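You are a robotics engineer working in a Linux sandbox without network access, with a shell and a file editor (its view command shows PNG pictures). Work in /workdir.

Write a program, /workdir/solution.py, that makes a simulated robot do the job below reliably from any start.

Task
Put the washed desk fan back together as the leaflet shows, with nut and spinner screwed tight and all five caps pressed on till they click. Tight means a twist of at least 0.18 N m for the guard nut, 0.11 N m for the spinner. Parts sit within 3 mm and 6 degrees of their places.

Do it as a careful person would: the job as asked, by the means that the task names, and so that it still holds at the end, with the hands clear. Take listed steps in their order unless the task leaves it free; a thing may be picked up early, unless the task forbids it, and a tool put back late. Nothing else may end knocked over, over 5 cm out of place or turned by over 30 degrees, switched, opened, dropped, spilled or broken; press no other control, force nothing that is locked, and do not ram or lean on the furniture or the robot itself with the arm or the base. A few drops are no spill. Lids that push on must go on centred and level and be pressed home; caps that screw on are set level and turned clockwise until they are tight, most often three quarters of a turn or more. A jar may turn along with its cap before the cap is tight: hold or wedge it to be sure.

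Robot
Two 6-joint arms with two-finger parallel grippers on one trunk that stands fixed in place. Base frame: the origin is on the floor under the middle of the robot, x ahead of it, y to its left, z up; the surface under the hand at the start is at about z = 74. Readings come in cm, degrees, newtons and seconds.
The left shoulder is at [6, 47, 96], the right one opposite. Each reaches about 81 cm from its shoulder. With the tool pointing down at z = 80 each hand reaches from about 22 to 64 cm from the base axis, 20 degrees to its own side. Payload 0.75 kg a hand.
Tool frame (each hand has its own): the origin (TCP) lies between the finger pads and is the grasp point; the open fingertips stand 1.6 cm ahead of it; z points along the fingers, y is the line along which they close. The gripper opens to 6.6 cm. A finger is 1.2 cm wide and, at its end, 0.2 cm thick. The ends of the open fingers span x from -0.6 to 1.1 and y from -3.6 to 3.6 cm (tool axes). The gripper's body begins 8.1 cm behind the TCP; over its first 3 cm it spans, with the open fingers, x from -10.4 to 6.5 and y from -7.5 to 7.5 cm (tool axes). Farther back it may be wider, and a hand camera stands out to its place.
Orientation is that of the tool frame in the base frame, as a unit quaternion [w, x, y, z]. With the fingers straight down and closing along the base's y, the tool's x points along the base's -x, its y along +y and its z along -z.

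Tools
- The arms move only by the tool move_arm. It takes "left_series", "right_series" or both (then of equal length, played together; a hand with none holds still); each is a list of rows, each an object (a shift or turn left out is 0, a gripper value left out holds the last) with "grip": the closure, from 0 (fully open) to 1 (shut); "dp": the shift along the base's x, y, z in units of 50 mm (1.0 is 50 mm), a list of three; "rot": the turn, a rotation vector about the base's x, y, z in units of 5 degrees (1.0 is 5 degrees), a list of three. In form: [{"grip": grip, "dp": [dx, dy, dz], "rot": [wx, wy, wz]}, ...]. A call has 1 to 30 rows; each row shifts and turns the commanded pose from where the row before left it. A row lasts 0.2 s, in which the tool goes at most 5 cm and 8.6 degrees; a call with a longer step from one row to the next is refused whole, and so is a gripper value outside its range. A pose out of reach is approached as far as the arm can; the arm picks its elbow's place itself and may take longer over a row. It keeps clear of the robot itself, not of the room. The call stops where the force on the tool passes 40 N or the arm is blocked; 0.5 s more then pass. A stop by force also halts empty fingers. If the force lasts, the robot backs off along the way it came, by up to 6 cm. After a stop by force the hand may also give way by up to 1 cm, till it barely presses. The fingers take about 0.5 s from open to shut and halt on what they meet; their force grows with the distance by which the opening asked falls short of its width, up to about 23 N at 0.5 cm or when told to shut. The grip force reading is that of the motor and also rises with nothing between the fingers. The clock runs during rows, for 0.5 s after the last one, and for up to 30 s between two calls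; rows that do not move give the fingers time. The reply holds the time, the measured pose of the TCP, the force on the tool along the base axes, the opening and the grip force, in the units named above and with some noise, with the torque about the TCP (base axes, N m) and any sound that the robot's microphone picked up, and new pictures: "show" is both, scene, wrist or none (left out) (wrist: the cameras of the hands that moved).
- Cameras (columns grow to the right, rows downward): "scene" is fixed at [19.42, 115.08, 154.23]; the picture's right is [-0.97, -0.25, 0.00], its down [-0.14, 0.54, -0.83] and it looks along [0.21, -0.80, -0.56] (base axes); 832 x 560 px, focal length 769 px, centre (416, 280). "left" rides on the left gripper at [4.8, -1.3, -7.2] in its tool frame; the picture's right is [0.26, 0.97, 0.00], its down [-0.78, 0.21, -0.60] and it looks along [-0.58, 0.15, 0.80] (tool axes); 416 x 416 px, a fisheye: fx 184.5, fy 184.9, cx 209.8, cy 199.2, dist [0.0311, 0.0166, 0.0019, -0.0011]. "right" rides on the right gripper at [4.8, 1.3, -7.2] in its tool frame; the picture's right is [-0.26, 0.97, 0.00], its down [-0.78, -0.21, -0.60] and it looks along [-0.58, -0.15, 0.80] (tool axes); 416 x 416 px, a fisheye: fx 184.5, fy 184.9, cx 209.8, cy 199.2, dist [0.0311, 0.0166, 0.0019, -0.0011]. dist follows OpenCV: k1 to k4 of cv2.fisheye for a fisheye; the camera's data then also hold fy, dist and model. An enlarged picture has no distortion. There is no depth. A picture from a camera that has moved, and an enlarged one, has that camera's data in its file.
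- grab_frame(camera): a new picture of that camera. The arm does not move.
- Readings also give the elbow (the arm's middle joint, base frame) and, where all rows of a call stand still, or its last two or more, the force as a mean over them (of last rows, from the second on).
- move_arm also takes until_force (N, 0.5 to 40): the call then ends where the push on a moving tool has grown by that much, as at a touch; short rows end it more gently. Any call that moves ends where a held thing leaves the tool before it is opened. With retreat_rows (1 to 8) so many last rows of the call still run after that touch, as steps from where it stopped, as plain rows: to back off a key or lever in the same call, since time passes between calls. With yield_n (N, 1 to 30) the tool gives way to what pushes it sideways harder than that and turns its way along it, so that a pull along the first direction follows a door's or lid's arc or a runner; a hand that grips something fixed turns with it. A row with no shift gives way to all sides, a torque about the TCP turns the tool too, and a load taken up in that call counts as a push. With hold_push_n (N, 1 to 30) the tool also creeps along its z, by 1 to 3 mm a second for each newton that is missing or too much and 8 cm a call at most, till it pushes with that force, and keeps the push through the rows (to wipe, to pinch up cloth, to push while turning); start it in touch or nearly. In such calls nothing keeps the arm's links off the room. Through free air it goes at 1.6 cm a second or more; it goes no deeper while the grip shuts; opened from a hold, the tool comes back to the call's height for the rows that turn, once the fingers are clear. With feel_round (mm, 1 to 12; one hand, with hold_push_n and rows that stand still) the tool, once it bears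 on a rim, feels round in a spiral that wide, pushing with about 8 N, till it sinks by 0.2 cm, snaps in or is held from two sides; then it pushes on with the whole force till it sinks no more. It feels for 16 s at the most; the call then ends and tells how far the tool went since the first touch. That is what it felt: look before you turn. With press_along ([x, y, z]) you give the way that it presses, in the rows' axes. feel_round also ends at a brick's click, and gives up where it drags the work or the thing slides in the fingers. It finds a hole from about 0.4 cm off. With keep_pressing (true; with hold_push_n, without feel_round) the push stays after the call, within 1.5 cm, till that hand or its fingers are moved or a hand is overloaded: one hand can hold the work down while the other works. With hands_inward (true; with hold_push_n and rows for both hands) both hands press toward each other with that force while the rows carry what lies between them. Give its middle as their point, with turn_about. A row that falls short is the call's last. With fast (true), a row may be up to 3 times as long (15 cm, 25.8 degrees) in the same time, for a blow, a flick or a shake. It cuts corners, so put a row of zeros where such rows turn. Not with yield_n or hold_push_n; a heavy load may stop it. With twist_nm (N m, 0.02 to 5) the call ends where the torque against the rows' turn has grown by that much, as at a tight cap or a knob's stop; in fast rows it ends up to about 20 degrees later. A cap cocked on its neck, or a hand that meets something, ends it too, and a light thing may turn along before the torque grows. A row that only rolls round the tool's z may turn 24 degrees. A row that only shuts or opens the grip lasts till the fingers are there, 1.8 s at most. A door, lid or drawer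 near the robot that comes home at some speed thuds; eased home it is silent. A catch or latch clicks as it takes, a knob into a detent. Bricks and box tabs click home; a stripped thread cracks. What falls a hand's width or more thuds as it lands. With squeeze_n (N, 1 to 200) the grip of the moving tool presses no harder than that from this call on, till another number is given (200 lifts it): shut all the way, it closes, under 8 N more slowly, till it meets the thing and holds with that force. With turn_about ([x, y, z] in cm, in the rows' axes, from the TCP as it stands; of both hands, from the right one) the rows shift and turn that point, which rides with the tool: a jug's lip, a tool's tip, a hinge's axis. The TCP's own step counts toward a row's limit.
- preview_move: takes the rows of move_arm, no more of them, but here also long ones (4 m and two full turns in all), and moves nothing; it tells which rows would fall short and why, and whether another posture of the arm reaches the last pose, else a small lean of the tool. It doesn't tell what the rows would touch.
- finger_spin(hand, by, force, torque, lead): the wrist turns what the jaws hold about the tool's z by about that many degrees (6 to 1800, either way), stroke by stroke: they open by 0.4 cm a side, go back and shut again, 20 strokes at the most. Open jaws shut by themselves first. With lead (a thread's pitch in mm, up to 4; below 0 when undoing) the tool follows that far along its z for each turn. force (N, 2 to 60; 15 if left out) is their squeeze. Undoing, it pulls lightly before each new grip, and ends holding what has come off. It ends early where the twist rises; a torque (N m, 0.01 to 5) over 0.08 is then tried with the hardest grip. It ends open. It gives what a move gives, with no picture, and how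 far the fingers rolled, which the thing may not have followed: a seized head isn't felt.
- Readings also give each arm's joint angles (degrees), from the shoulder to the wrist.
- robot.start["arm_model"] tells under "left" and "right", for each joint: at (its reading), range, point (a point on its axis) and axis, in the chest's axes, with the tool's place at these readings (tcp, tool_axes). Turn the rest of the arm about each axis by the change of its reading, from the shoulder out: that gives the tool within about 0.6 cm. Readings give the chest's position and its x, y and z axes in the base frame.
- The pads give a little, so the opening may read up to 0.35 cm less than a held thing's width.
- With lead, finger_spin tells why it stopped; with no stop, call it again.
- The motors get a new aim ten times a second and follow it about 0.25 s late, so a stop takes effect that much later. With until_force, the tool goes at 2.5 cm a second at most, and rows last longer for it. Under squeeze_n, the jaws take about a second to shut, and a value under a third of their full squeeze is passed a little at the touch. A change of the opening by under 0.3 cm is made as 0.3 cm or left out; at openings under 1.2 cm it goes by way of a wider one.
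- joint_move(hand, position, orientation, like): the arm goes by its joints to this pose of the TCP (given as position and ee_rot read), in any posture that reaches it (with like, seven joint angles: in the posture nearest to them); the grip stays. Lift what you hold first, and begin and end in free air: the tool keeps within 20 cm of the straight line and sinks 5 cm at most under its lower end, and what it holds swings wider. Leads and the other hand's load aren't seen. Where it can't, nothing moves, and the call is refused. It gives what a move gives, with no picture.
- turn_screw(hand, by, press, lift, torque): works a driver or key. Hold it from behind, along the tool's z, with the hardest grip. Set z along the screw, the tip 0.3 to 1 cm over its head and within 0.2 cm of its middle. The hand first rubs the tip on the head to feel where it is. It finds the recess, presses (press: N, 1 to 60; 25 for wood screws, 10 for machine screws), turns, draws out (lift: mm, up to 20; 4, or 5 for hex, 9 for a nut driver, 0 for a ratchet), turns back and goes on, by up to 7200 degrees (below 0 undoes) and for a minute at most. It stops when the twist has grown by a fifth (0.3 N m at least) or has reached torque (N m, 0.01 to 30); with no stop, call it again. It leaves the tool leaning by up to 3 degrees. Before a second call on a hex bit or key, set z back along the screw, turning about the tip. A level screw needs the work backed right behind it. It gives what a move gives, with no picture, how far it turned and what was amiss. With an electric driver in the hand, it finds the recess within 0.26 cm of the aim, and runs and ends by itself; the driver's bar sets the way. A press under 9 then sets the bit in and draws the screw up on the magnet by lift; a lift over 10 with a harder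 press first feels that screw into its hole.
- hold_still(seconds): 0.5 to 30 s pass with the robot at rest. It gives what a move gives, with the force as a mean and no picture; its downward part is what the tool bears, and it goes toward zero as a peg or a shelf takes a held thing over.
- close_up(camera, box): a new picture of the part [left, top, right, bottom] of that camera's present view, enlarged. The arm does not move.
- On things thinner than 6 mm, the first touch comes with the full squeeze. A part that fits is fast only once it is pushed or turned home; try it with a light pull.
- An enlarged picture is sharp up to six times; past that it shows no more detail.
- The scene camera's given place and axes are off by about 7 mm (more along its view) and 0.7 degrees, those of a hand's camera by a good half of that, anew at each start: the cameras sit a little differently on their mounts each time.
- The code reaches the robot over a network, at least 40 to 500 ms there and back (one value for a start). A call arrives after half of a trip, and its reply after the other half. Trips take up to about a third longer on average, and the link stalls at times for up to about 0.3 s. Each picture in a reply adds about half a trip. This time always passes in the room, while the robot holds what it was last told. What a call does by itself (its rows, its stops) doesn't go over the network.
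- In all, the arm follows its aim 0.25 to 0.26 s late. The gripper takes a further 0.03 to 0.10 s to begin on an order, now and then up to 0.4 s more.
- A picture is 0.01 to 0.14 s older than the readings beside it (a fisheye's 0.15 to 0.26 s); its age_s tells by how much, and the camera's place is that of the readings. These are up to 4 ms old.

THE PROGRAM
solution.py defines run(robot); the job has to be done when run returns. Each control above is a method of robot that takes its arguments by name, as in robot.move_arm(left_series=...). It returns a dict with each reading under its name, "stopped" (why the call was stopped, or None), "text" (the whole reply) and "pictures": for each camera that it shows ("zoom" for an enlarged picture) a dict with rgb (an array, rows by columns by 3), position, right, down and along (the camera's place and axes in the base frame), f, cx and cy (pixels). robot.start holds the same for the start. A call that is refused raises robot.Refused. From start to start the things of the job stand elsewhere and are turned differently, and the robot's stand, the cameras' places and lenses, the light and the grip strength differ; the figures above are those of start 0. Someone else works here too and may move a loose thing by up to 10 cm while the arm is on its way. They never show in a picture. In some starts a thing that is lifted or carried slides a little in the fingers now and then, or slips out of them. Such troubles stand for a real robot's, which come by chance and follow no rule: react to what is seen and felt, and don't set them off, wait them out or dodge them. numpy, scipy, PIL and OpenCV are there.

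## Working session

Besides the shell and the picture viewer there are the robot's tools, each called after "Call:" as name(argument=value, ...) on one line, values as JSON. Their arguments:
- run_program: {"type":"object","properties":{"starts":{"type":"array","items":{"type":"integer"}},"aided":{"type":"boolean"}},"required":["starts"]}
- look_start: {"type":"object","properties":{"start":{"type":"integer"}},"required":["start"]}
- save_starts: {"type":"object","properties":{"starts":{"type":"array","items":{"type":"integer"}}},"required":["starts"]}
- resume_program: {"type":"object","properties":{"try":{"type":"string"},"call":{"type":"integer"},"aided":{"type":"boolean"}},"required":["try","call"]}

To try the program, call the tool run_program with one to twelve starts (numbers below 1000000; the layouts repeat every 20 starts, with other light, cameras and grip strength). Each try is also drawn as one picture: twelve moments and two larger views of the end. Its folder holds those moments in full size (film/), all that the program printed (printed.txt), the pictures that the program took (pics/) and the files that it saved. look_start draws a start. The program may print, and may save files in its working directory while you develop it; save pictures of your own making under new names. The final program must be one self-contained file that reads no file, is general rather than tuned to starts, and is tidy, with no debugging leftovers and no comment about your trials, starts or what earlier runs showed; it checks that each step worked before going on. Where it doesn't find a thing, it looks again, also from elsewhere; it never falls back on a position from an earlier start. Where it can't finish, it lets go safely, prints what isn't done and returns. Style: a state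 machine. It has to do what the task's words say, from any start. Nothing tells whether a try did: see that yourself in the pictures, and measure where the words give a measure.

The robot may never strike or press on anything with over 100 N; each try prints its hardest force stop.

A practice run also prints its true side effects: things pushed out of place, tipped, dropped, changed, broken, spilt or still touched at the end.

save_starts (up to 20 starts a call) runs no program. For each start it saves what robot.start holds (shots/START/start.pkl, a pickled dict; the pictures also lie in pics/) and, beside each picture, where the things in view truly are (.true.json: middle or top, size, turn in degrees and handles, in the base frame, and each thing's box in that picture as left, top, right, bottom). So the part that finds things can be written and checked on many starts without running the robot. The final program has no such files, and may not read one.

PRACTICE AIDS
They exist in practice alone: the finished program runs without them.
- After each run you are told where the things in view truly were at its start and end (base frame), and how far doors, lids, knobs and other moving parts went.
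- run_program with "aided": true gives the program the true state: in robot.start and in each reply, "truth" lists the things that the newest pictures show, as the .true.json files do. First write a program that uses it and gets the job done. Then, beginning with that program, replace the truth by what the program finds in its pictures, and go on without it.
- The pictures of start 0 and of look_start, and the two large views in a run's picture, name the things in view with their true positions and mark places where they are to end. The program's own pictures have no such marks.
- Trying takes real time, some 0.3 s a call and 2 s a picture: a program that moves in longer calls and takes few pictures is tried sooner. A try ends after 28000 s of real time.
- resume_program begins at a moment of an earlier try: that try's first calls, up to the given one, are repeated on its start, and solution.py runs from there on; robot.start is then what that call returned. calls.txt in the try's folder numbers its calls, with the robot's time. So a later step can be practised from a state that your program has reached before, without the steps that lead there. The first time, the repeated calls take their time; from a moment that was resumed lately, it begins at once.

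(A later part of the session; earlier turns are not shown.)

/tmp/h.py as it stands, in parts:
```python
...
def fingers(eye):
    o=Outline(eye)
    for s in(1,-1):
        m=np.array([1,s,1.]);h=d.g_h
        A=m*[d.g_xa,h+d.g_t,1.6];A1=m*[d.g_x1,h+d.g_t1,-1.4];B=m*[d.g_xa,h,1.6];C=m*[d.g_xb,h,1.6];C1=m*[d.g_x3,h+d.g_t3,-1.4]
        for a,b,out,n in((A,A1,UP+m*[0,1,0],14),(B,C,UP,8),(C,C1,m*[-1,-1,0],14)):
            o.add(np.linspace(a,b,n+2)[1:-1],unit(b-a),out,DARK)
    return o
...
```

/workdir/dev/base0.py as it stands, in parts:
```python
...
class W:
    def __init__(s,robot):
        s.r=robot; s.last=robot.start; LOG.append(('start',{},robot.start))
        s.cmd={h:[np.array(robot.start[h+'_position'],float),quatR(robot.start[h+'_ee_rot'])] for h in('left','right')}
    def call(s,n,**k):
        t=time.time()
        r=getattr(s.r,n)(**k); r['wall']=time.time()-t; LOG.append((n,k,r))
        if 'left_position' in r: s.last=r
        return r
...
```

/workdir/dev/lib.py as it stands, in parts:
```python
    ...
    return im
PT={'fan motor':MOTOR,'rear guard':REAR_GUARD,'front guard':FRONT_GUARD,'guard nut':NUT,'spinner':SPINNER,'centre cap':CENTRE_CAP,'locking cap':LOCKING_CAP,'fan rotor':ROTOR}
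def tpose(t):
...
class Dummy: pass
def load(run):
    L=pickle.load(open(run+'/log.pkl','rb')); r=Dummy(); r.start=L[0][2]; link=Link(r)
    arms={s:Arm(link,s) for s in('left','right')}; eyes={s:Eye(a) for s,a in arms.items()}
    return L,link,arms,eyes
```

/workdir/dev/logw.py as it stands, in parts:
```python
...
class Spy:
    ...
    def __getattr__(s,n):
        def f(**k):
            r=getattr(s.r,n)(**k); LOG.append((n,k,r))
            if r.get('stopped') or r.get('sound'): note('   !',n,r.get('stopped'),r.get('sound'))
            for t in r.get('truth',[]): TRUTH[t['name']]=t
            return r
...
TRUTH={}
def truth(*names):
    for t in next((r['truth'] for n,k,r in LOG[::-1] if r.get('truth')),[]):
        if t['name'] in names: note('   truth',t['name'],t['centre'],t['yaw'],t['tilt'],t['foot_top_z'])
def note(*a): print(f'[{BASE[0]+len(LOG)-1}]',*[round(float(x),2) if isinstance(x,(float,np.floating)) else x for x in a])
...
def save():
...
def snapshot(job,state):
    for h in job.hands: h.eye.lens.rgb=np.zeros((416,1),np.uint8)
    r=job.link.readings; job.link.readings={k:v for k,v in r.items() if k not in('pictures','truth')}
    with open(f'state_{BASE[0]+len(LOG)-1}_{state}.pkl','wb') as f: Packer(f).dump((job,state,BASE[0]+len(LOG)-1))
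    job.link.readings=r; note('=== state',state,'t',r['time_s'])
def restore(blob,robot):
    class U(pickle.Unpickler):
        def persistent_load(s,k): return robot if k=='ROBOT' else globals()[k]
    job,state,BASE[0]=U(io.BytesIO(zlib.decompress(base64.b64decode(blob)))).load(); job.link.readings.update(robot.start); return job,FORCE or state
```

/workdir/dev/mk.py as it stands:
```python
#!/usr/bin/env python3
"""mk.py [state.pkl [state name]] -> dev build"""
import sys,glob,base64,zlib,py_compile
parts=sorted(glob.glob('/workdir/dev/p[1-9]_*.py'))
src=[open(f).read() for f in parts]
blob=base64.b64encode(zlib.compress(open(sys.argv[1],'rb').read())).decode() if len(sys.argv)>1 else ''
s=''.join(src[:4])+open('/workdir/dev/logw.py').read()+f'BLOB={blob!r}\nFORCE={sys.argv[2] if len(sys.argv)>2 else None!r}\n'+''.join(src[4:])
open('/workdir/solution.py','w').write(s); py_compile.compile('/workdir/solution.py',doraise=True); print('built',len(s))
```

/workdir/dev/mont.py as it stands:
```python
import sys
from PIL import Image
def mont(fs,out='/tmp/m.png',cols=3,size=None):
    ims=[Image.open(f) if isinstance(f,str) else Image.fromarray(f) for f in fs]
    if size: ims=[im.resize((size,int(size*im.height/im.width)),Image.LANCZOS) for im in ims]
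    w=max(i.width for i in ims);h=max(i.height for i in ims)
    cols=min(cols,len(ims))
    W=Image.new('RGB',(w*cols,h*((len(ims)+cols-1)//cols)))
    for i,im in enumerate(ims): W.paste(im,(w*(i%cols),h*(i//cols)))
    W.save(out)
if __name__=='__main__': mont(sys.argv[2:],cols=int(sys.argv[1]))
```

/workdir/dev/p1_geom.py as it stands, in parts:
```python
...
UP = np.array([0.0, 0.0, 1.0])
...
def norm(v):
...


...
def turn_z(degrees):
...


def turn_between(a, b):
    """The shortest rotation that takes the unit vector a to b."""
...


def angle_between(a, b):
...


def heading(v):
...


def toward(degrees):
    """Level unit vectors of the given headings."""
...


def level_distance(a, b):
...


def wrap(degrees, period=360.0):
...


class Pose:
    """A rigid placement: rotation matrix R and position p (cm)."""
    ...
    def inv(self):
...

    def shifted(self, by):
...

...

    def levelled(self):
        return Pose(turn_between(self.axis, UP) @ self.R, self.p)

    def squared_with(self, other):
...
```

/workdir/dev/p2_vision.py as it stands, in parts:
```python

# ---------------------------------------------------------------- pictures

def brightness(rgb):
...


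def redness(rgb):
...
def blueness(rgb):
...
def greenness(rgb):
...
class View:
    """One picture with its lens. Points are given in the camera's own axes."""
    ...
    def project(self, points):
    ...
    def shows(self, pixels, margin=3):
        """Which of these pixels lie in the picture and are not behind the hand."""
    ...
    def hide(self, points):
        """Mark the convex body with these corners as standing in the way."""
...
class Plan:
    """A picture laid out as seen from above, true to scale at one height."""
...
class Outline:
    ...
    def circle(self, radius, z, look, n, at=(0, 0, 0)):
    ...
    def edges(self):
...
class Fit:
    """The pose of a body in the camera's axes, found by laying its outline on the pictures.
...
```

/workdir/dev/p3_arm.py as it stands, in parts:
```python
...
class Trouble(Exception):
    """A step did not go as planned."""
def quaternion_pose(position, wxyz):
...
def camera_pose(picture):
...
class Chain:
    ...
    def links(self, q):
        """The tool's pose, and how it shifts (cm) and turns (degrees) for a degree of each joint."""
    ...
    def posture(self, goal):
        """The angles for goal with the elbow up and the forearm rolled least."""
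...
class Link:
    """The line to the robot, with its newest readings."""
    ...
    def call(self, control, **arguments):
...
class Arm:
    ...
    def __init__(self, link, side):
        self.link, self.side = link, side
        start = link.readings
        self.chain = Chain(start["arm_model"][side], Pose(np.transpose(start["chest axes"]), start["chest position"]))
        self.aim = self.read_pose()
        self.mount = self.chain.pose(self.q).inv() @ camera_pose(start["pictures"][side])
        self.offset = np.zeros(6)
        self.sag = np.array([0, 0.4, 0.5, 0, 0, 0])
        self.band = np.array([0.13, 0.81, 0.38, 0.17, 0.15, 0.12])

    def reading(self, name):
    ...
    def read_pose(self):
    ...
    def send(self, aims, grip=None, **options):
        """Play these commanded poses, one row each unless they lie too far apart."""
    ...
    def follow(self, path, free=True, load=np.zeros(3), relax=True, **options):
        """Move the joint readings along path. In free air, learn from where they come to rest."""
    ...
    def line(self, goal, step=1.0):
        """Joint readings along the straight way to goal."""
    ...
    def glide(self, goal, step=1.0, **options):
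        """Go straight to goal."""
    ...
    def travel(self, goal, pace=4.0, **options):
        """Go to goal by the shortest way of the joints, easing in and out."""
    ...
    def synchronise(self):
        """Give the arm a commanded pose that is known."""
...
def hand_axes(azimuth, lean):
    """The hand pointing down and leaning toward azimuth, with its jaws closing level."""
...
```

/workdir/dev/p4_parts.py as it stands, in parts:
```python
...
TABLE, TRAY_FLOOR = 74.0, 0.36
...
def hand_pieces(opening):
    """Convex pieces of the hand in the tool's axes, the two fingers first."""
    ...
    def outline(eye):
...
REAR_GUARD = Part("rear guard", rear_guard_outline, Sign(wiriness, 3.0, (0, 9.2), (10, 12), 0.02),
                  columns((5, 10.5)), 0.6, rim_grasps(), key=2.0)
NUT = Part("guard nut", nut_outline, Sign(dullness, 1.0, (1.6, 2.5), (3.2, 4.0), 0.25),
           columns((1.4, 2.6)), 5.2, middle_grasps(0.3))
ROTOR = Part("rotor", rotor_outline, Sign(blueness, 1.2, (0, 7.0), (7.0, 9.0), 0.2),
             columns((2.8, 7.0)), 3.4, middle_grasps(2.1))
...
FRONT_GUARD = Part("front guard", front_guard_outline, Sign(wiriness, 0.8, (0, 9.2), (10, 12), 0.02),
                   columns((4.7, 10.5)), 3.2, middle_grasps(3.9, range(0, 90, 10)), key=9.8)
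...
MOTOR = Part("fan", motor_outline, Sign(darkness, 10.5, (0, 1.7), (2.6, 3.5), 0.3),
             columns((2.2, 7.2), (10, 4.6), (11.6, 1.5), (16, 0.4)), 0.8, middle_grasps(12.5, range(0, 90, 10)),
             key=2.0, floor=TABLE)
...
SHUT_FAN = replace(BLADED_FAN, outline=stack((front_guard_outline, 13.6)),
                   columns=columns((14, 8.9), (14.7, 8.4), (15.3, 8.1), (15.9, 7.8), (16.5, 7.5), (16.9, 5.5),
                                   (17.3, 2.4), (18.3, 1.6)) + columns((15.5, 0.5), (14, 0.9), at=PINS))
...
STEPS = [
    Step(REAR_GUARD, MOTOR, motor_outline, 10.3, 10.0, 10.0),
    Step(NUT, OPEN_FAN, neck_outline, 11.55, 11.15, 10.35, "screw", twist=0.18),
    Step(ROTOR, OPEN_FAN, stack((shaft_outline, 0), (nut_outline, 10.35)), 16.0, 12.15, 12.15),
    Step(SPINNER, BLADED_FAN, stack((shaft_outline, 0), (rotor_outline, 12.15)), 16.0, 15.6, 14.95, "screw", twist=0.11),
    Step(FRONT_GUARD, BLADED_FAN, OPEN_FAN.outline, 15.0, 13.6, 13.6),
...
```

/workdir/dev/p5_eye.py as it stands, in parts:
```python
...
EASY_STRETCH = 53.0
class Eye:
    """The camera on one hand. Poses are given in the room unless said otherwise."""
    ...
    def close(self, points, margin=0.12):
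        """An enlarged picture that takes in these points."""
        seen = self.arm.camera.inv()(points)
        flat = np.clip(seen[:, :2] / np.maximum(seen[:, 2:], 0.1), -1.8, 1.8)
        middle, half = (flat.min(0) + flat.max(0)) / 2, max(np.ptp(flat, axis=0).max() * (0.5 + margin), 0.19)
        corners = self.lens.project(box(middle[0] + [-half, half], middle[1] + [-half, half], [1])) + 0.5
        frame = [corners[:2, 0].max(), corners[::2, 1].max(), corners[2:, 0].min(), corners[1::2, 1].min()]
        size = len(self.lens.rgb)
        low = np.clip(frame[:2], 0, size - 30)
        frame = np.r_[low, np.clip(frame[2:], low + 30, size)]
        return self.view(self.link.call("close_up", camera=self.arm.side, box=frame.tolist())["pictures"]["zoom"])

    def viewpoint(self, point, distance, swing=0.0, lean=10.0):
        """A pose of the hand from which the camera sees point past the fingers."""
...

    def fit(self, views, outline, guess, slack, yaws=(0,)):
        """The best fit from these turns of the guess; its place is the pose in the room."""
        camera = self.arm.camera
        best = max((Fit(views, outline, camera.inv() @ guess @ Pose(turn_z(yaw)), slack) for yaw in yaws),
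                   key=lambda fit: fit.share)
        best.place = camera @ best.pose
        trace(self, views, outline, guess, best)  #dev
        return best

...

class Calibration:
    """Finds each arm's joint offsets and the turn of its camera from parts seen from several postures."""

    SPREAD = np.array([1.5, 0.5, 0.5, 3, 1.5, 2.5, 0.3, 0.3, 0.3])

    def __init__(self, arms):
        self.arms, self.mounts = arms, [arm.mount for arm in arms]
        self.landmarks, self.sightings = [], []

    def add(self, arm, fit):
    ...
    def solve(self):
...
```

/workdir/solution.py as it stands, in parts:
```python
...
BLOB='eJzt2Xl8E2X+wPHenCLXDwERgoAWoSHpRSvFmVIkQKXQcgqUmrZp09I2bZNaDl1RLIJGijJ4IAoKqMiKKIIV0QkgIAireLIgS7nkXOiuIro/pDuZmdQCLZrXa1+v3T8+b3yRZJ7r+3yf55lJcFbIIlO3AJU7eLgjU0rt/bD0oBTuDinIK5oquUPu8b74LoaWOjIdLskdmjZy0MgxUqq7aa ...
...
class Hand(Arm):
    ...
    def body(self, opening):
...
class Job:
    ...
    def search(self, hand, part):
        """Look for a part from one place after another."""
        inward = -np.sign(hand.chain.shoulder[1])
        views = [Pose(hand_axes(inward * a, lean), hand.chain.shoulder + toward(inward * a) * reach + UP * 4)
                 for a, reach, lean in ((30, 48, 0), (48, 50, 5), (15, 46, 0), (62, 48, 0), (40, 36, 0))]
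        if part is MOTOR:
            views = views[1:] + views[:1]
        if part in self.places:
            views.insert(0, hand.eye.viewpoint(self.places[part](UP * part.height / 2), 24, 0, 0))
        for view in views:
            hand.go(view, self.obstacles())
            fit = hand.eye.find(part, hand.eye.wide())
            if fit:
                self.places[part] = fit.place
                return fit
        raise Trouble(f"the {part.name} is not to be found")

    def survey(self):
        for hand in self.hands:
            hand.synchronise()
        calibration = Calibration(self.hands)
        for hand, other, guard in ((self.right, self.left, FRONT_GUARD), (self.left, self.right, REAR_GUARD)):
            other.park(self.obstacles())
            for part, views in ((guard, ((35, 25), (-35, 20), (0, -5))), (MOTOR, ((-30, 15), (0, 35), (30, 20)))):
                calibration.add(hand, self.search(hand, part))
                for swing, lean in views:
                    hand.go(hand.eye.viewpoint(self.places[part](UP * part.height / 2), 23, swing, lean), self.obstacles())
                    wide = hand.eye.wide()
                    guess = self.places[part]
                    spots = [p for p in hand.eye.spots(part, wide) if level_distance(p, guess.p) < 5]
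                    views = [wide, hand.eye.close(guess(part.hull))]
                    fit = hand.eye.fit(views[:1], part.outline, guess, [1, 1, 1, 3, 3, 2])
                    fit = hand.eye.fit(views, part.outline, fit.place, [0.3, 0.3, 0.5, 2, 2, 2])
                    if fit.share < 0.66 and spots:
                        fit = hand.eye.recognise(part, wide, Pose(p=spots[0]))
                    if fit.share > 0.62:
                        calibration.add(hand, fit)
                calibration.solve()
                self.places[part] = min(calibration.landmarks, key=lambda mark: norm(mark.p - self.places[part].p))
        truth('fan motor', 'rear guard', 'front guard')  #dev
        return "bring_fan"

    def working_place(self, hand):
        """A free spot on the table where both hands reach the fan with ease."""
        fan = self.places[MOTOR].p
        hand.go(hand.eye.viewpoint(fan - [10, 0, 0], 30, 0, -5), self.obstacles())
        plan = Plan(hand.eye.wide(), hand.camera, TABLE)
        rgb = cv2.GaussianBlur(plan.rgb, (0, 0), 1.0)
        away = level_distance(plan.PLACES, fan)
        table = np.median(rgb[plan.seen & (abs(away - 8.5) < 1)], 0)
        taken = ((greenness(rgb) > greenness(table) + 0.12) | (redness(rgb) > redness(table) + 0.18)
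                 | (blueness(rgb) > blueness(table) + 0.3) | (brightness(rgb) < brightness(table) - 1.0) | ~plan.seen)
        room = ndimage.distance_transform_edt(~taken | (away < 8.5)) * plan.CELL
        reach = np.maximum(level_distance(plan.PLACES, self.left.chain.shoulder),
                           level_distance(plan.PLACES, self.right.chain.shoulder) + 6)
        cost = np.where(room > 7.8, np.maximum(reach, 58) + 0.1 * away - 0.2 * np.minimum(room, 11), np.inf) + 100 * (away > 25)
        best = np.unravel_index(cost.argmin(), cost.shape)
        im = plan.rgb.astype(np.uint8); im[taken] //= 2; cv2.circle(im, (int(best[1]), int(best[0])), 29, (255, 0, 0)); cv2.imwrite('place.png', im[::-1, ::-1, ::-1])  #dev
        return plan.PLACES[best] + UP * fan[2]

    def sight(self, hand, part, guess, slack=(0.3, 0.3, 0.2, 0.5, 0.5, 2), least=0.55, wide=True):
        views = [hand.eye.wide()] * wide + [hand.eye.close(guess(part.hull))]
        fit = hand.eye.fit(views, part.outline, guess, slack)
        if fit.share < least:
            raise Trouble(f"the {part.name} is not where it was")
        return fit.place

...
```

```bash
cd /workdir/dev; python3 - <<'E'
s=open('p1_geom.py').read()
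s=s.replace('''    def levelled(self):
        return Pose(turn_between(self.axis, UP) @ self.R, self.p)
''','''    def levelled(self, about=(0, 0, 0)):
        """This pose, set upright about one of its own points."""
        return self.turned(turn_between(self.axis, UP), self(about))
''')
open('p1_geom.py','w').write(s)

s=open('p5_eye.py').read()
a=s.index('    def fit(self, views'); b=s.index('class Calibration')
s=s[:a]+'''    def extent(self, outline, place):
        return place(outline(place.inv()(self.arm.camera.p)).edges()[0])

    def fit(self, views, outline, guess, slack, yaws=(0,)):
        """The best fit from these turns of the guess; its place and upright are its pose in the room."""
        camera = self.arm.camera
        best = max((Fit(views, outline, camera.inv() @ guess @ Pose(turn_z(yaw)), slack) for yaw in yaws),
                   key=lambda fit: fit.share)
        best.place = camera @ best.pose
        best.upright = best.place.levelled(best.edges[0].mean(0))
        trace(self, views, outline, guess, best)  #dev
        return best

    def sight(self, outline, guess, slack, behind=None, least=0.5):
        """The fit of a body that is near the guess, or None. behind are the corners of what may hide it."""
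        points = self.extent(outline, guess)
        views = [self.wide()] if np.ptp(points[:, 0]) > 10 else []
        views.append(self.close(points))
        if behind is not None:
            for view in views:
                view.hide(self.arm.camera.inv()(behind))
        fit = self.fit(views, outline, guess, slack)
        if fit.share < 0.7:
            rough = self.fit(views, outline, guess, np.multiply(slack, 3))
            fit = max(fit, self.fit(views, outline, rough.place, slack), key=lambda one: one.share + 0.05 * (one is fit))
        return fit if fit.share > least and fit.count > 25 else None

    def recognise(self, part, wide, guess):
        """Fit a part whose place is known roughly, and whose turn not at all."""
        views = [wide, self.close(self.extent(part.outline, guess), 0.12 if part.key else 0.3)]
        if not part.key:
            fit = self.fit(views, part.outline, guess, [0.4, 0.4, 0.05, 0.3, 0.3, 0])
            return self.fit(views[1:], part.outline, fit.place, [0.1, 0.1, 0.1, 0.3, 0.3, 0])
        fit = self.fit(views[:1], part.outline, guess, [1.2, 1.2, 1.5, 4, 4, 12], (0, 30, 60))
        fit = self.fit(views, part.outline, fit.place, [0.5, 0.5, 0.8, 3, 3, 5], np.arange(7) * 90 / 7)
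        return self.fit(views, part.outline, fit.place, [0.2, 0.2, 0.4, 2, 2, 2])

    def spots(self, part, wide):
        """Where a picture suggests that this part lies, the likeliest place first."""
        sign = part.sign
        places, scores = Plan(wide, self.arm.camera, part.floor + sign.level).spots(sign.cue, sign.inner, sign.outer)
        return places[scores > sign.clear] + UP * part.floor

    def find(self, part):
        """The fit of a part that lies anywhere in view, or None."""
        wide = self.wide()
        for place in self.spots(part, wide)[:4]:
            fit = self.recognise(part, wide, Pose(p=place))
            if fit.share > 0.62 and fit.count > 40 and fit.place.tilt < 15 and abs(fit.place.p[2] - part.floor) < 3:
                return fit
        return None


'''+s[b:]
open('p5_eye.py','w').write(s)
E
cat > p6_hand.py <<'E'


# ---------------------------------------------------------------- handling

def surface(corners):
    """Points all over the convex body with these corners."""
    steps = np.linspace(0, 0.5, 3)[:, None, None, None]
    return np.unique((corners[:, None] * steps + corners[None] * (1 - steps)).reshape(-1, 3), axis=0)


def hand_points(opening):
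    return np.vstack([surface(piece) for piece in hand_pieces(opening)])


def standing(part, place):
    """The columns of a part at this place."""
    return [[*place(column[:3]), column[3]] for column in part.columns]


def gaps(points, obstacles):
    """How far each point keeps from obstacles, which are columns: x, y, top, radius."""
    obstacles = np.array(obstacles)
    beside = level_distance(points[:, None], obstacles[:, :3]) - obstacles[:, 3]
    return np.maximum(beside, points[:, None, 2] - obstacles[:, 2]).min(1)


class Hand(Arm):
    """An arm with its camera and the part that it holds: load is that part's pose in the tool's axes."""

    def __init__(self, link, side):
        super().__init__(link, side)
        self.eye = Eye(self)
        self.span = self.opening
        self.inward = -np.sign(self.chain.shoulder[1])
        self.part = self.load = None

    @property
    def held(self):
        return self.tool @ self.load

    @property
    def azimuth(self):
        return heading(self.tool.R[:, 1]) - 90

    def outward(self, point):
        return heading(point - self.chain.shoulder)

    def distance(self, point):
        return level_distance(point, self.chain.shoulder)

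    # -- choosing a grasp

    def strain(self, pose, points, obstacles):
        """How awkward a pose is: by the stretch of the arm, the roll of its wrist and a lack of room."""
        stretch = self.chain.stretch(pose)
        if stretch > EASY_STRETCH + 4 or abs(wrap(heading(pose.R[:, 1]) - 90 - self.outward(pose.p))) > 130:
            return np.inf
        q = self.chain.posture(pose)
        wanted = np.minimum(0.15 + 0.1 * (1.6 - points[:, 2]), 1.2)
        lack = (wanted - gaps(pose(points), obstacles)).max()
        return norm([max(stretch - EASY_STRETCH + 3, 0) / 2, q[3] / 25, q[5] / 60, max(lack, 0) / 0.2,
                     angle_between(pose.axis, -UP) / 40]) ** 2

    def plan(self, part, places, obstacles):
        """The grasp that suits all these places of a part best, and each place turned as it suits that grasp."""
        points = hand_points(part.width + 0.6)

        def alike(place):
            if part.key:
                return [place @ Pose(turn_z(angle)) for angle in range(0, 360, 90)]
            return [Pose(turn_z(self.outward(place.p) + swing), place.p) for swing in range(-60, 61, 15)]

        def easiest(place, grasp):
            return min(((self.strain(one @ grasp, points, obstacles), one) for one in alike(place)), key=lambda x: x[0])

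        options = [(grasp, *zip(*(easiest(place, grasp) for place in places))) for grasp in part.grasps]
        grasp, strains, turned = min(options, key=lambda option: sum(option[1]))
        note('   plan', part.name, 'lean', angle_between(grasp.axis, -UP), 'strain', np.array(strains), 'stretch', np.array([self.chain.stretch(t @ grasp) for t in turned]), [self.chain.posture(t @ grasp)[3:].round() for t in turned])  #dev
        if not np.isfinite(sum(strains)):
            raise Trouble(f"the {part.name} is out of the {self.side} hand's reach")
        return grasp, *turned

    # -- moving

    def raised(self, pose, height):
        """The pose lifted to this height, and drawn in where the arm would stretch too far."""
        limit = max(self.chain.stretch(pose), EASY_STRETCH) + 0.5
        pose = pose.shifted(UP * max(height - pose.p[2], 0))
        while self.chain.stretch(pose) > limit:
            pose = pose.shifted(-0.3 * toward(self.outward(pose.p)))
        return pose

    def go(self, goal, obstacles):
        """Travel to goal, as high up as it takes to pass the obstacles."""
        points = hand_points(self.opening)
        if self.part:
            points = np.vstack([points, self.load(surface(self.part.hull))])
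        for height in TABLE + np.arange(6, 31, 2):
            up, over = self.raised(self.tool, height), self.raised(goal, height)
            way = np.linspace(self.chain.posture(up), self.chain.posture(over), 14)
            if all(gaps(self.chain.pose(q)(points), obstacles).min() > 1.0 for q in way):
                break
        if norm(up.p - self.tool.p) > 0.1:
            self.glide(up, 1.5, relax=False)
        self.travel(over)
        if norm(over.p - goal.p) > 0.1:
            self.glide(goal, 1.5)

    def park(self, obstacles):
        self.go(Pose(hand_axes(0, 0), self.chain.shoulder + [32, 0, 6]), obstacles)

    def rise(self, by):
        self.glide(self.tool.shifted(UP * by), 0.6, free=False)

    def nudge(self, goal, body, drop=0.0, key=0.0):
        """One fine step of a body that rides with the tool: the wrist brings it over goal, the shoulder lowers it."""
        tool, jacobian = self.chain.links(self.q + self.offset)
        now = tool @ body
        moves = jacobian[:3] + np.radians(np.cross(jacobian[3:].T, now.p - tool.p)).T
        level = np.vstack([moves[:2], np.radians(jacobian[5]) * key])
        step = np.zeros(6)
        step[1] = -drop / moves[2, 1]
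        miss = np.r_[(goal.p - now.p)[:2], np.radians(wrap(goal.yaw - now.yaw)) * key] - level @ step
        wrist = level[:, 3:]
        step[3:] = wrist.T @ np.linalg.solve(wrist @ wrist.T + 0.002 * np.eye(3), miss)
        self.check(self.follow([self.q + step], free=False))

    def settle(self, goal, body=Pose(), key=0.0, within=0.04):
        """Bring a body that rides with the tool exactly to goal, through free air."""
        self.glide((goal @ body.inv()).shifted(UP * 0.05), 0.6)
        for _ in range(5):
            now = self.tool @ body
            above = now.p[2] - goal.p[2]
            off = level_distance(now.p, goal.p) + abs(np.radians(wrap(goal.yaw - now.yaw))) * key
            note('      settle', now.p - goal.p, wrap(now.yaw - goal.yaw), angle_between(now.axis, goal.axis))  #dev
            if off < within and abs(above) < 0.1:
                break
            self.nudge(goal, body, above if abs(above) > 0.08 else 0, key)

    def lower(self, goal):
        """Feel the held part down to goal in gentle steps, and tell how far above it the part stays."""
        above, stuck = self.held.p[2] - goal.p[2], 0
        while above > 0.05 and stuck < 2:
            self.nudge(goal, self.load, min(above + 0.05, 0.25), self.part.key)
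            before, above = above, self.held.p[2] - goal.p[2]
            stuck = stuck + 1 if before - above < 0.07 else 0
            note('      lower', self.held.p - goal.p, wrap(self.held.yaw - goal.yaw), self.reading('force'))  #dev
        return above

    def swing(self, place, grasp, azimuth, pace, **options):
        """Swing the hand round an upright part to this azimuth, by pace degrees a row."""
        start, q, path = self.azimuth, self.q + self.offset, []
        outward = self.outward(place.p)
        angle = wrap(azimuth - outward) - wrap(start - outward)
        for now in np.linspace(start, start + angle, int(abs(angle) / pace) + 2)[1:]:
            q = self.chain.solve(Pose(turn_z(now), place.p) @ grasp, q)
            path.append(q - self.offset)
        self.check(self.follow(path, relax=False, **options))

    # -- holding

    def set_jaws(self, opening, **options):
        self.check(self.send([self.aim] * 2, grip=float(np.clip(1 - opening / self.span, 0, 1)), **options))

    def holds(self, part):
        return part.width - 0.4 < self.opening < part.width + 0.35

    def grip(self, part, place, squeeze=200):
        """Shut the jaws on a part that lies at place."""
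        self.set_jaws(0, squeeze_n=squeeze)
        note('   grip', part.name, self.opening, self.reading('finger_force'))  #dev
        if not self.holds(part):
            raise Trouble(f"the jaws did not close on the {part.name}")
        self.part, self.load = part, self.tool.inv() @ place

    def release(self, by=0.8):
        self.part = self.load = None
        self.set_jaws(self.opening + by)

    def measure_load(self):
        """See how the part lies in the fingers."""
        part = self.part
        slack = [0.3, 0.3, 0.5, 4, 4, 2] if part.key else [0.15, 0.15, 0.15, 2, 2, 0]
        fit = self.eye.sight(part.outline, self.held, slack) if self.holds(part) else None
        if not fit:
            raise Trouble(f"the {part.name} has slipped in the fingers")
        self.load = self.tool.inv() @ fit.place

    def twist(self, readings):
        """The torque (N m) about the upright with which the hand turns clockwise, as a mean of so many readings."""
        torques = [self.reading("wrist_torque")]
        while len(torques) < readings:
            self.link.call("hold_still", seconds=0.5)
            torques.append(self.reading("wrist_torque"))
        axis = self.read_pose().axis
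        note('      twist', np.array(torques) @ axis / axis[2])  #dev
        return float(np.mean(torques, 0) @ axis / axis[2])
E
cat > p7_job.py <<'E'


# ---------------------------------------------------------------- the job

class Job:
    """The state machine. Each state is a method that returns the name of the next one."""

    def __init__(self, robot):
        self.link = Link(robot)
        self.left, self.right = self.hands = [Hand(self.link, side) for side in ("left", "right")]
        self.hand = self.left
        self.done = 0
        self.places = {}
        self.fan = self.grasp = self.target = None

    @property
    def step(self):
        return STEPS[min(self.done, len(STEPS) - 1)]

    def obstacles(self):
        """What a travelling hand keeps clear of."""
        found = [[0, 0, TABLE + 2.5, 1e3]]
        if self.fan:
            found.append([*self.fan(UP * (18.8 if self.step.fan is SHUT_FAN else 16)), 10.7])
        return found + [column for part, place in self.places.items() for column in standing(part, place)]

    def neighbours(self, part):
        """What stands in the way of a hand that takes this part or puts it down."""
        things = {**self.places, self.step.fan: self.fan}
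        return [[0, 0, TABLE, 1e3]] + [c for other, at in things.items() if other is not part for c in standing(other, at)]

    def use(self, hand):
        if hand is not self.hand:
            self.hand.park(self.obstacles())
            self.hand = hand
        return hand

    def nearest_hand(self, place):
        return min(self.hands, key=lambda hand: hand.distance(place.p))

    def search(self, part, last=None):
        """Look for a part where it was last seen, and then from one place after another."""
        hand = self.hand
        spread = [(28, 38), (30, 48), (48, 50), (55, 38), (12, 44), (65, 48)]
        first = 0 if not part.key else 1 if part.floor > TABLE else 2
        views = [Pose(hand_axes(hand.inward * a, 0), hand.chain.shoulder + toward(hand.inward * a) * reach + UP * 4)
                 for a, reach in spread[first:] + spread[:first]]
        if last:
            views.insert(0, hand.eye.viewpoint(last(UP * part.height * 0.7), 24, 0, 0))
        if not hand.part and hand.opening < hand.span - 0.5:
            hand.set_jaws(hand.span)
        for view in views:
            hand.go(view, self.obstacles())
            fit = hand.eye.find(part)
            if fit:
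                return fit
        raise Trouble(f"the {part.name} is not to be found")

    def watch_fan(self, outline=None, slack=(0.3, 0.3, 0.1, 0.3, 0.3, 2)):
        hand = self.hand
        behind = hand.held(hand.part.hull) if hand.part and not hand.part.key else None
        fit = hand.eye.sight(self.step.fan.outline, self.fan, slack, behind)
        if not fit:
            raise Trouble("the fan is not where it was")
        self.fan = fit.upright
        return behind

    def survey(self):
        for hand in self.hands:
            hand.synchronise()
        calibration = Calibration(self.hands)
        for hand, guard in ((self.right, FRONT_GUARD), (self.left, REAR_GUARD)):
            self.use(hand)
            for part, views in ((guard, ((35, 25), (-35, 20), (0, -5))), (MOTOR, ((-30, 15), (0, 35), (30, 20)))):
                fit = self.search(part, self.places.get(part))
                guess = self.places[part] = fit.place
                calibration.add(hand, fit)
                for swing, lean in views:
                    hand.go(hand.eye.viewpoint(guess(UP * part.height / 2), 23, swing, lean), self.obstacles())
                    wide = hand.eye.wide()
                    spots = [p for p in hand.eye.spots(part, wide) if level_distance(p, guess.p) < 5]
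                    views = [wide, hand.eye.close(hand.eye.extent(part.outline, guess))]
                    fit = hand.eye.fit(views[:1], part.outline, guess, [1, 1, 1, 3, 3, 2])
                    fit = hand.eye.fit(views, part.outline, fit.place, [0.3, 0.3, 0.5, 2, 2, 2])
                    if fit.share < 0.66 and spots:
                        fit = hand.eye.recognise(part, wide, Pose(p=spots[0]))
                    if fit.share > 0.62:
                        calibration.add(hand, fit)
                calibration.solve()
                self.places[part] = min(calibration.landmarks, key=lambda mark: norm(mark.p - guess.p))
        self.fan = self.places.pop(MOTOR)
        truth('fan motor', 'rear guard', 'front guard')  #dev
        return "bring_fan"

    def working_place(self, hand):
        """A free spot on the table where both hands reach the fan with ease."""
        fan = self.fan.p
        hand.go(hand.eye.viewpoint(fan - [10, 0, 0], 30, 0, -5), self.obstacles())
        plan = Plan(hand.eye.wide(), hand.camera, TABLE)
        rgb = cv2.GaussianBlur(plan.rgb, (0, 0), 1.0)
        away = level_distance(plan.PLACES, fan)
        table = np.median(rgb[plan.seen & (abs(away - 8.5) < 1)], 0)
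        taken = ((greenness(rgb) > greenness(table) + 0.12) | (redness(rgb) > redness(table) + 0.18)
                 | (blueness(rgb) > blueness(table) + 0.3) | (brightness(rgb) < brightness(table) - 1.0) | ~plan.seen)
        room = ndimage.distance_transform_edt(~taken | (away < 8.5)) * plan.CELL
        reach = np.maximum(self.left.distance(plan.PLACES), self.right.distance(plan.PLACES) + 6)
        cost = np.where(room > 7.8, np.maximum(reach, 58) + 0.1 * away - 0.2 * np.minimum(room, 11), np.inf) + 100 * (away > 25)
        best = np.unravel_index(cost.argmin(), cost.shape)
        im = plan.rgb.astype(np.uint8); im[taken] //= 2; cv2.circle(im, (int(best[1]), int(best[0])), 29, (255, 0, 0)); cv2.imwrite('place.png', im[::-1, ::-1, ::-1])  #dev
        return plan.PLACES[best] + UP * fan[2]

    def bring_fan(self):
        hand, part = self.use(self.nearest_hand(self.fan)), self.step.fan
        spot = self.working_place(hand) if part is MOTOR else self.fan.p
        grasp, self.fan, goal = hand.plan(part, [self.fan, Pose(turn_z(self.right.outward(spot)), spot)], self.neighbours(None))
        hand.go(hand.raised(self.fan @ grasp, TABLE + 19.5), self.obstacles())
        self.watch_fan()
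        hand.set_jaws(3)
        hand.settle(self.fan @ grasp, within=0.08)
        hand.grip(part, self.fan)
        for place in (self.fan.shifted(UP * 1.2), goal.shifted(UP * 1.2), goal.shifted(UP * 0.2)):
            hand.glide(place @ hand.load.inv(), 0.4, free=False, load=9 * UP)
            note('carry', hand.held.p, hand.reading('force'), hand.opening); truth('fan motor')  #dev
        hand.glide(goal @ hand.load.inv(), 0.1, free=False)
        self.fan = goal
        hand.release(6)
        hand.glide(hand.raised(hand.tool, TABLE + 19.5))
        self.watch_fan(slack=[0.6, 0.6, 0.1, 0.5, 0.5, 6])
        truth('fan motor')  #dev
        return "find"

    def find(self):
        part = self.step.part
        self.use(self.left if part in (REAR_GUARD, NUT, ROTOR) else self.right)
        self.places[part] = self.search(part, self.places.get(part)).upright
        return "take"

    def take(self):
        hand, step, part = self.hand, self.step, self.step.part
        seat = self.fan @ Pose(p=step.pin + UP * step.seat)
        self.grasp, place, seat = hand.plan(part, [self.places[part], seat], self.neighbours(part))
        self.target = self.fan.inv() @ seat.shifted(-UP * step.seat)
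        hand.set_jaws(part.width + 1.5)
        hand.go((place @ self.grasp).shifted(UP * 3.5), self.obstacles())
        fit = hand.eye.sight(part.outline, place, [0.3, 0.3, 0.2, 0.5, 0.5, 2] if part.key else [0.15, 0.15, 0.15, 0.2, 0.2, 0])
        if not fit:
            raise Trouble(f"the {part.name} is not where it was")
        place = fit.upright
        hand.settle(place @ self.grasp, within=0.08)
        hand.grip(part, place)
        self.origin = self.places.pop(part)
        hand.rise(3)
        hand.measure_load()
        return "carry"

    def over(self, height):
        """The pose of the part at this height over its place on the fan."""
        return (self.fan @ self.target).shifted(UP * height)

    def carry(self):
        hand, step = self.hand, self.step
        aside = 11.5 * toward(hand.outward(self.fan.p) + 90 * hand.inward) * (step.part in (REAR_GUARD, ROTOR))
        hand.go(self.over(max(step.entry + 2, 17.3)).shifted(aside) @ hand.load.inv(), self.obstacles())
        behind = self.watch_fan()
        guess = self.fan @ Pose(p=step.pin)
        fit = hand.eye.sight(step.guide, guess, [0.1, 0.1, 0.03, 0.1, 0.1, 1 if step.part.key else 0], behind, 0.4)
        if not fit:
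            raise Trouble(f"the place of the {step.part.name} is not to be seen")
        self.fan = fit.upright @ Pose(p=step.pin).inv()
        hand.measure_load()
        truth('fan motor')  #dev
        if aside.any():
            hand.glide(self.over(17) @ hand.load.inv())
        return "insert"

    def insert(self):
        hand, step, part = self.hand, self.step, self.step.part
        hand.glide(self.over(step.entry + (1.6 if part is REAR_GUARD else 0.7)) @ hand.load.inv(), 0.6)
        hand.measure_load()
        hand.settle(self.over(step.entry + 0.3), hand.load, part.key)
        hand.measure_load(); truth(part, 'fan motor')  #dev
        hand.lower(self.over(max(step.entry - 0.5, step.rest - 0.1)))
        depth = self.over(step.entry).p[2] - hand.held.p[2]
        note('   depth', depth); hand.measure_load(); truth(part)  #dev
        if depth < 0.2:
            raise Trouble(f"the {part.name} does not go on")
        if step.entry - step.rest > 1:
            hand.glide(self.over(step.rest + 0.15) @ hand.load.inv(), 0.3, free=False)
        hand.lower(self.over(step.rest - 0.1))
        hand.measure_load(); truth(part, 'fan motor')  #dev
        if step.fastening != "press":
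            hand.release(1.4)
            hand.rise(2.5)
        return step.fastening or "check"

    def sight_fitted(self, height, slack):
        part = self.step.part
        fit = self.hand.eye.sight(part.outline, self.over(height), [0.15, 0.15, slack, 1, 1, 2 if part.key else 0], least=0.4)
        if not fit:
            raise Trouble(f"the {part.name} is not on the fan")
        return fit

    def screw(self):
        step, part = self.step, self.step.part
        hand = self.use(self.nearest_hand(self.fan))
        place, outward = self.over(step.rest), hand.outward(self.fan.p)
        points, obstacles = hand_points(part.width + 0.6), self.neighbours(part)

        def worth(option):
            grasp, half = option
            return half / 10 - max(hand.strain(Pose(turn_z(outward + s), self.over(step.seat).p) @ grasp, points, obstacles)
                                   for s in (-half, -45, 0, 45, half))

        grasp, half = max(((grasp, half) for grasp in part.grasps[:6] for half in range(45, 86, 10)), key=worth)
        note('screw', hand.side, angle_between(grasp.axis, -UP), half, worth((grasp, half)))  #dev
        hand.set_jaws(part.width + 1.4)
        hand.go((Pose(turn_z(outward + half), place.p) @ grasp).shifted(UP * 2.5), self.obstacles())
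        height = step.rest
        for stroke in range(45):
            place = self.sight_fitted(height, 0.1).upright
            height = place.p[2] - self.fan.p[2]
            self.fan = Pose(self.fan.R, place.p - UP * height)
            goal = Pose(turn_z(outward + half), place.p) @ grasp
            if norm(goal.p - hand.tool.p) > 0.2:
                hand.settle(goal, within=0.1)
            note('regrasp', hand.tool.p - goal.p)  #dev
            hand.grip(part, place, 200 if part is NUT else 8)
            hand.swing(place, grasp, outward - half, 6, free=False, load=-3 * UP)
            twist = hand.twist(1)
            note('stroke', stroke, height, twist, hand.held.p - place.p); truth(part, 'fan motor')  #dev
            tight = twist > step.twist + 0.03 and hand.twist(5) > step.twist + 0.08
            hand.release(1.6)
            if tight:
                hand.swing(place, grasp, outward, 8.4)
                hand.rise(2.5)
                return "check"
            if stroke % 4 == 3: snapshot(self, 'screw')  #dev
            hand.swing(place, grasp, outward + half, 8.4)
        raise Trouble(f"the {part.name} does not get tight")

    def press(self):
        hand, step = self.hand, self.step
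        way = -UP - 0.025 * self.fan.R @ step.pin
        for force in range(4, 29, 3):
            goal = self.over(hand.held.p[2] - self.fan.p[2]) @ hand.load.inv()
            reply = hand.follow(hand.line(goal), free=False, load=force * way, relax=False)
            note('press', force, hand.held.p - self.over(step.seat).p, hand.reading('force'), hand.opening, reply['text'][-80:] if 'click' in reply['text'] else ''); truth(step.part, 'fan motor')  #dev
            hand.check(reply)
            if "click" in reply["text"]:
                break
        hand.follow([hand.q], free=False)
        hand.measure_load()  #dev
        hand.release()
        hand.rise(2.5)
        return "check"

    def check(self):
        hand, step = self.hand, self.step
        fit = self.sight_fitted(step.seat, 0.15)
        off = fit.upright.p - self.over(step.seat).p
        note('check', step.part.name, off, fit.place.tilt); truth(step.part, 'fan motor')  #dev
        self.done += 1
        if self.done == len(STEPS):
            return "finish"
        if step.fastening == "screw":
            self.fan = self.search(self.step.fan, self.fan).upright
        return "find"

    def finish(self):
        self.hand.park(self.obstacles())
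        return "done"


def run(robot):
    job, state = restore(BLOB, Spy(robot)) if BLOB else (Job(Spy(robot)), "survey")
    try:
        while state != "done":
            snapshot(job, state)
            if STOP and (job.done, state) == STOP: break
            state = getattr(job, state)()
    except Exception:
        traceback.print_exc()
    save()
E
python3 - <<'E'
s=open('logw.py').read()
s=s.replace("""def truth(*names):
""","""def truth(*names):
    names=[{'rotor':'fan rotor'}.get(n.name,n.name) if isinstance(n,Part) else n for n in names]
""").replace("if t['name'] in names:","if t['name'] in names and (t['name']!='locking cap' or t['centre'][2]>76):")
s=s.replace("if r.get('stopped') or r.get('sound'): note('   !',n,r.get('stopped'),r.get('sound'))","snd=[l for l in r.get('text','').split('\\n') if any(w in l for w in('sound','heard','click','thud','crack'))]\n            if r.get('stopped') or snd: note('   !',n,r.get('stopped'),snd)")
s=s.replace("note('=== state',state,'t',r['time_s'])","note('=== state',state,job.done,'t',r['time_s'])")
s=s.replace("job.link.readings.update(robot.start); return","job.link.readings.update(robot.start); exec(PATCH); return")
open('logw.py','w').write(s)
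s=open('mk.py').read()
s=s.replace("import sys,","import os,sys,").replace("else None!r}\\n'","else None!r}\\nSTOP={os.environ.get(\"STOP\")}\\nPATCH={os.environ.get(\"PATCH\",\"\")!r}\\n'")
open('mk.py','w').write(s)
E
cat mk.py; cat > /tmp/a.py <<'E'
exec(open('/workdir/dev/lib.py').read())
import json
def trace(*a): pass
def note(*a): print('   ',*[round(float(x),2) if isinstance(x,(float,np.floating)) else x for x in a])
for s,w in ((14,(35,7.25)),(11,(42,-3)),(8,(31,-2))):
    r=Dummy(); r.start=pickle.load(open(f'/workdir/shots/{s}/start.pkl','rb')); job=Job(r)
    T=json.load(open(f'/workdir/shots/{s}/pics/000_scene.true.json'))['things']
    P={}
    for t in T:
        if t['name'] in PT: P.setdefault(PT[t['name']],[]).append(tpose(t))
    spot=np.array([*w,74.]); goal=Pose(turn_z(job.right.outward(spot)),spot)
    job.fan=P[MOTOR][0]; job.places={p:P[p][0] for p in(REAR_GUARD,FRONT_GUARD)}
    print(s,job.left.distance(spot),job.right.distance(spot))
    t=time.time(); job.nearest_hand(job.fan).plan(MOTOR,[job.fan,goal],job.neighbours(None)); job.fan=goal
    for job.done,st in enumerate(STEPS):
        h=job.left if job.done<3 else job.right
        h.plan(st.part,[P[st.part].pop(),job.fan@Pose(p=st.pin+UP*st.seat)],job.neighbours(st.part)); job.places.pop(st.part,0)
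    print(time.time()-t)
E
OMP_NUM_THREADS=1 python3 /tmp/a.py
```

```text
#!/usr/bin/env python3
"""mk.py [state.pkl [state name]] -> dev build"""
import os,sys,glob,base64,zlib,py_compile
parts=sorted(glob.glob('/workdir/dev/p[1-9]_*.py'))
src=[open(f).read() for f in parts]
blob=base64.b64encode(zlib.compress(open(sys.argv[1],'rb').read())).decode() if len(sys.argv)>1 else ''
s=''.join(src[:4])+open('/workdir/dev/logw.py').read()+f'BLOB={blob!r}\nFORCE={sys.argv[2] if len(sys.argv)>2 else None!r}\nSTOP={os.environ.get("STOP")}\nPATCH={os.environ.get("PATCH","")!r}\n'+''.join(src[4:])
open('/workdir/solution.py','w').write(s); py_compile.compile('/workdir/solution.py',doraise=True); print('built',len(s))
14 49.21513575314001 61.517288912955195
       plan fan lean 18.0 strain [0.9  0.22] stretch [51.31 44.54] [array([-2., 52.,  6.]), array([ 2., 44., -6.])]
       plan rear guard lean 0.0 strain [0.07 0.14] stretch [50.2  47.16] [array([ 0., 59., 14.]), array([ 0., 66., 23.])]
       plan guard nut lean 6.0 strain [0.02 0.02] stretch [39.66 48.45] [array([-0., 35., -0.]), array([-0., 59., -0.])]
       plan rotor lean 6.0 strain [0.02 0.02] stretch [32.85 49.33] [array([-0., 30., -0.]), array([-0., 64., -0.])]
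       plan spinner lean 38.0 strain [0.9 0.9] stretch [41.88 50.05] [array([-0.,  0., -0.]), array([-0., 30., -0.])]
       plan front guard lean 34.0 strain [3.8  2.14] stretch [49.82 52.15] [array([-36.,  32.,  60.]), array([ 10.,  42., -18.])]
       plan locking cap lean 42.0 strain [ 1.1 22.3] stretch [26.38 55.74] [array([  0., -27.,  -0.]), array([-0., 34., -0.])]
       plan locking cap lean 18.0 strain [0.2  0.34] stretch [38.29 50.68] [array([-0., 20., -0.]), array([-0., 54., -0.])]
       plan locking cap lean 18.0 strain [0.2  0.34] stretch [37.96 50.68] [array([-0., 20., -0.]), array([-0., 54., -0.])]
       plan locking cap lean 42.0 strain [ 1.1 22.3] stretch [34.79 55.74] [array([  0., -15.,  -0.]), array([-0., 34., -0.])]
       plan centre cap lean 38.0 strain [0.9 1. ] stretch [37.39 50.62] [array([ 0., -6., -0.]), array([-0., 34., -0.])]
11.840677499771118
11 61.60481847388238 56.8320047438061
       plan fan lean 42.0 strain [5.96 4.73] stretch [54.36 49.94] [array([-7., 29.,  9.]), array([ 40.,  33., -60.])]
       plan rear guard lean 0.0 strain [2.35 6.97] stretch [49.44 54.46] [array([ 0., 57., 92.]), array([ 0., 77., 85.])]
       plan guard nut lean 34.0 strain [0.72 0.83] stretch [36.51 50.64] [array([-0., -2., -0.]), array([ 0., 30., -0.])]
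       plan rotor lean 38.0 strain [0.9 0.9] stretch [27.45 49.91] [array([ -0., -16.,  -0.]), array([ 0., 28., -0.])]
       plan spinner lean 38.0 strain [0.92 0.9 ] stretch [38.77 45.48] [array([ 0., -4., -0.]), array([-0., 24., -0.])]
       plan front guard lean 30.0 strain [0.62 1.32] stretch [49.94 49.58] [array([-5., 27.,  8.]), array([ 17.,  45., -33.])]
       plan locking cap lean 38.0 strain [0.9  8.35] stretch [26.34 52.46] [array([  0., -21.,  -0.]), array([-0., 33., -0.])]
       plan locking cap lean 6.0 strain [0.02 0.19] stretch [39.91 50.61] [array([-0., 35., -0.]), array([-2., 67., 16.])]
       plan locking cap lean 6.0 strain [0.02 0.19] stretch [42.42 50.61] [array([-0., 39., -0.]), array([  2.,  67., -16.])]
       plan locking cap lean 38.0 strain [0.9  8.35] stretch [34.45 52.46] [array([  0., -10.,  -0.]), array([-0., 33., -0.])]
       plan centre cap lean 26.0 strain [0.42 0.46] stretch [36.7  50.39] [array([-0.,  8., -0.]), array([-0., 48., -0.])]
10.194705247879028
8 55.004728887614746 51.49174885357847
       plan fan lean 26.0 strain [1.17 0.5 ] stretch [50.46 47.31] [array([-7., 42., 15.]), array([  5.,  38., -11.])]
       plan rear guard lean 0.0 strain [0.35 0.61] stretch [45.42 50.14] [array([ 0., 51., 35.]), array([ 0., 70., 47.])]
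       plan guard nut lean 18.0 strain [0.2 0.2] stretch [35.31 49.76] [array([ 0., 16., -0.]), array([ 0., 48., -0.])]
       plan rotor lean 18.0 strain [0.2  0.28] stretch [26.62 50.56] [array([ 0., 10., -0.]), array([ 0., 53., -0.])]
       plan spinner lean 18.0 strain [0.84 0.2 ] stretch [37.53 47.49] [array([ 15.,  20., -31.]), array([ 0., 51., -0.])]
       plan front guard lean 14.0 strain [0.15 0.34] stretch [46.84 49.92] [array([-3., 41.,  9.]), array([  6.,  62., -24.])]
       plan locking cap lean 30.0 strain [0.56 1.35] stretch [20.11 50.43] [array([ -0., -18.,  -0.]), array([ 13.,  41., -26.])]
       plan locking cap lean 6.0 strain [0.02 0.11] stretch [31.77 45.56] [array([ 0., 26., -0.]), array([-2., 61., 16.])]
       plan locking cap lean 6.0 strain [0.02 0.11] stretch [33.72 45.56] [array([ 0., 28., -0.]), array([  2.,  61., -16.])]
       plan locking cap lean 30.0 strain [0.56 1.35] stretch [28.41 50.43] [array([-0., -7., -0.]), array([-13.,  41.,  26.])]
       plan centre cap lean 26.0 strain [0.52 0.42] stretch [29.2  45.34] [array([-0., -1., -0.]), array([ 0., 42., -0.])]
15.120527505874634
```

```bash
cd /workdir; cat > /tmp/a.py <<'E'
exec(open('/workdir/dev/lib.py').read())
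ims=[]
for s in range(20):
    r=Dummy(); r.start=st=pickle.load(open(f'/workdir/shots/{s}/start.pkl','rb'))
    if s==0: print(st['arm_model']['right']['range'])
for run in sorted(glob.glob('/workdir/runs/00[4-9]*')):
    if not os.path.exists(run+'/log.pkl'): continue
    L=pickle.load(open(run+'/log.pkl','rb')); last=L[0][2]
    for i,(n,k,r) in enumerate(L):
        if 'left_position' in r: last=r
        if n=='close_up' and k['camera']=='scene':
            p=r['pictures']['zoom']; v=View(p); cam=camera_pose(p); im=np.ascontiguousarray((255*(v.rgb/255)**0.5).astype(np.uint8))
            ok=False
            for side in('left','right'):
                tool=quaternion_pose(last[side+'_position'],last[side+'_ee_rot'])
                if v.shows(v.project(cam.inv()(tool([[5,0,-8]]))))[0]: ok=True
            if ok: cv2.putText(im,f'{run[-11:]} {i}',(5,20),0,.7,(255,255,0),2); ims.append(im)
print(len(ims)); mont(ims[::max(1,len(ims)//9)][:9],cols=3,size=520)
E
python3 /tmp/a.py
```

```text
[[-175.0, 175.0], [-104.0, 70.0], [0.0, 0.0], [2.0, 178.0], [-175.0, 175.0], [-105.0, 126.0], [-175.0, 175.0]]
5
```

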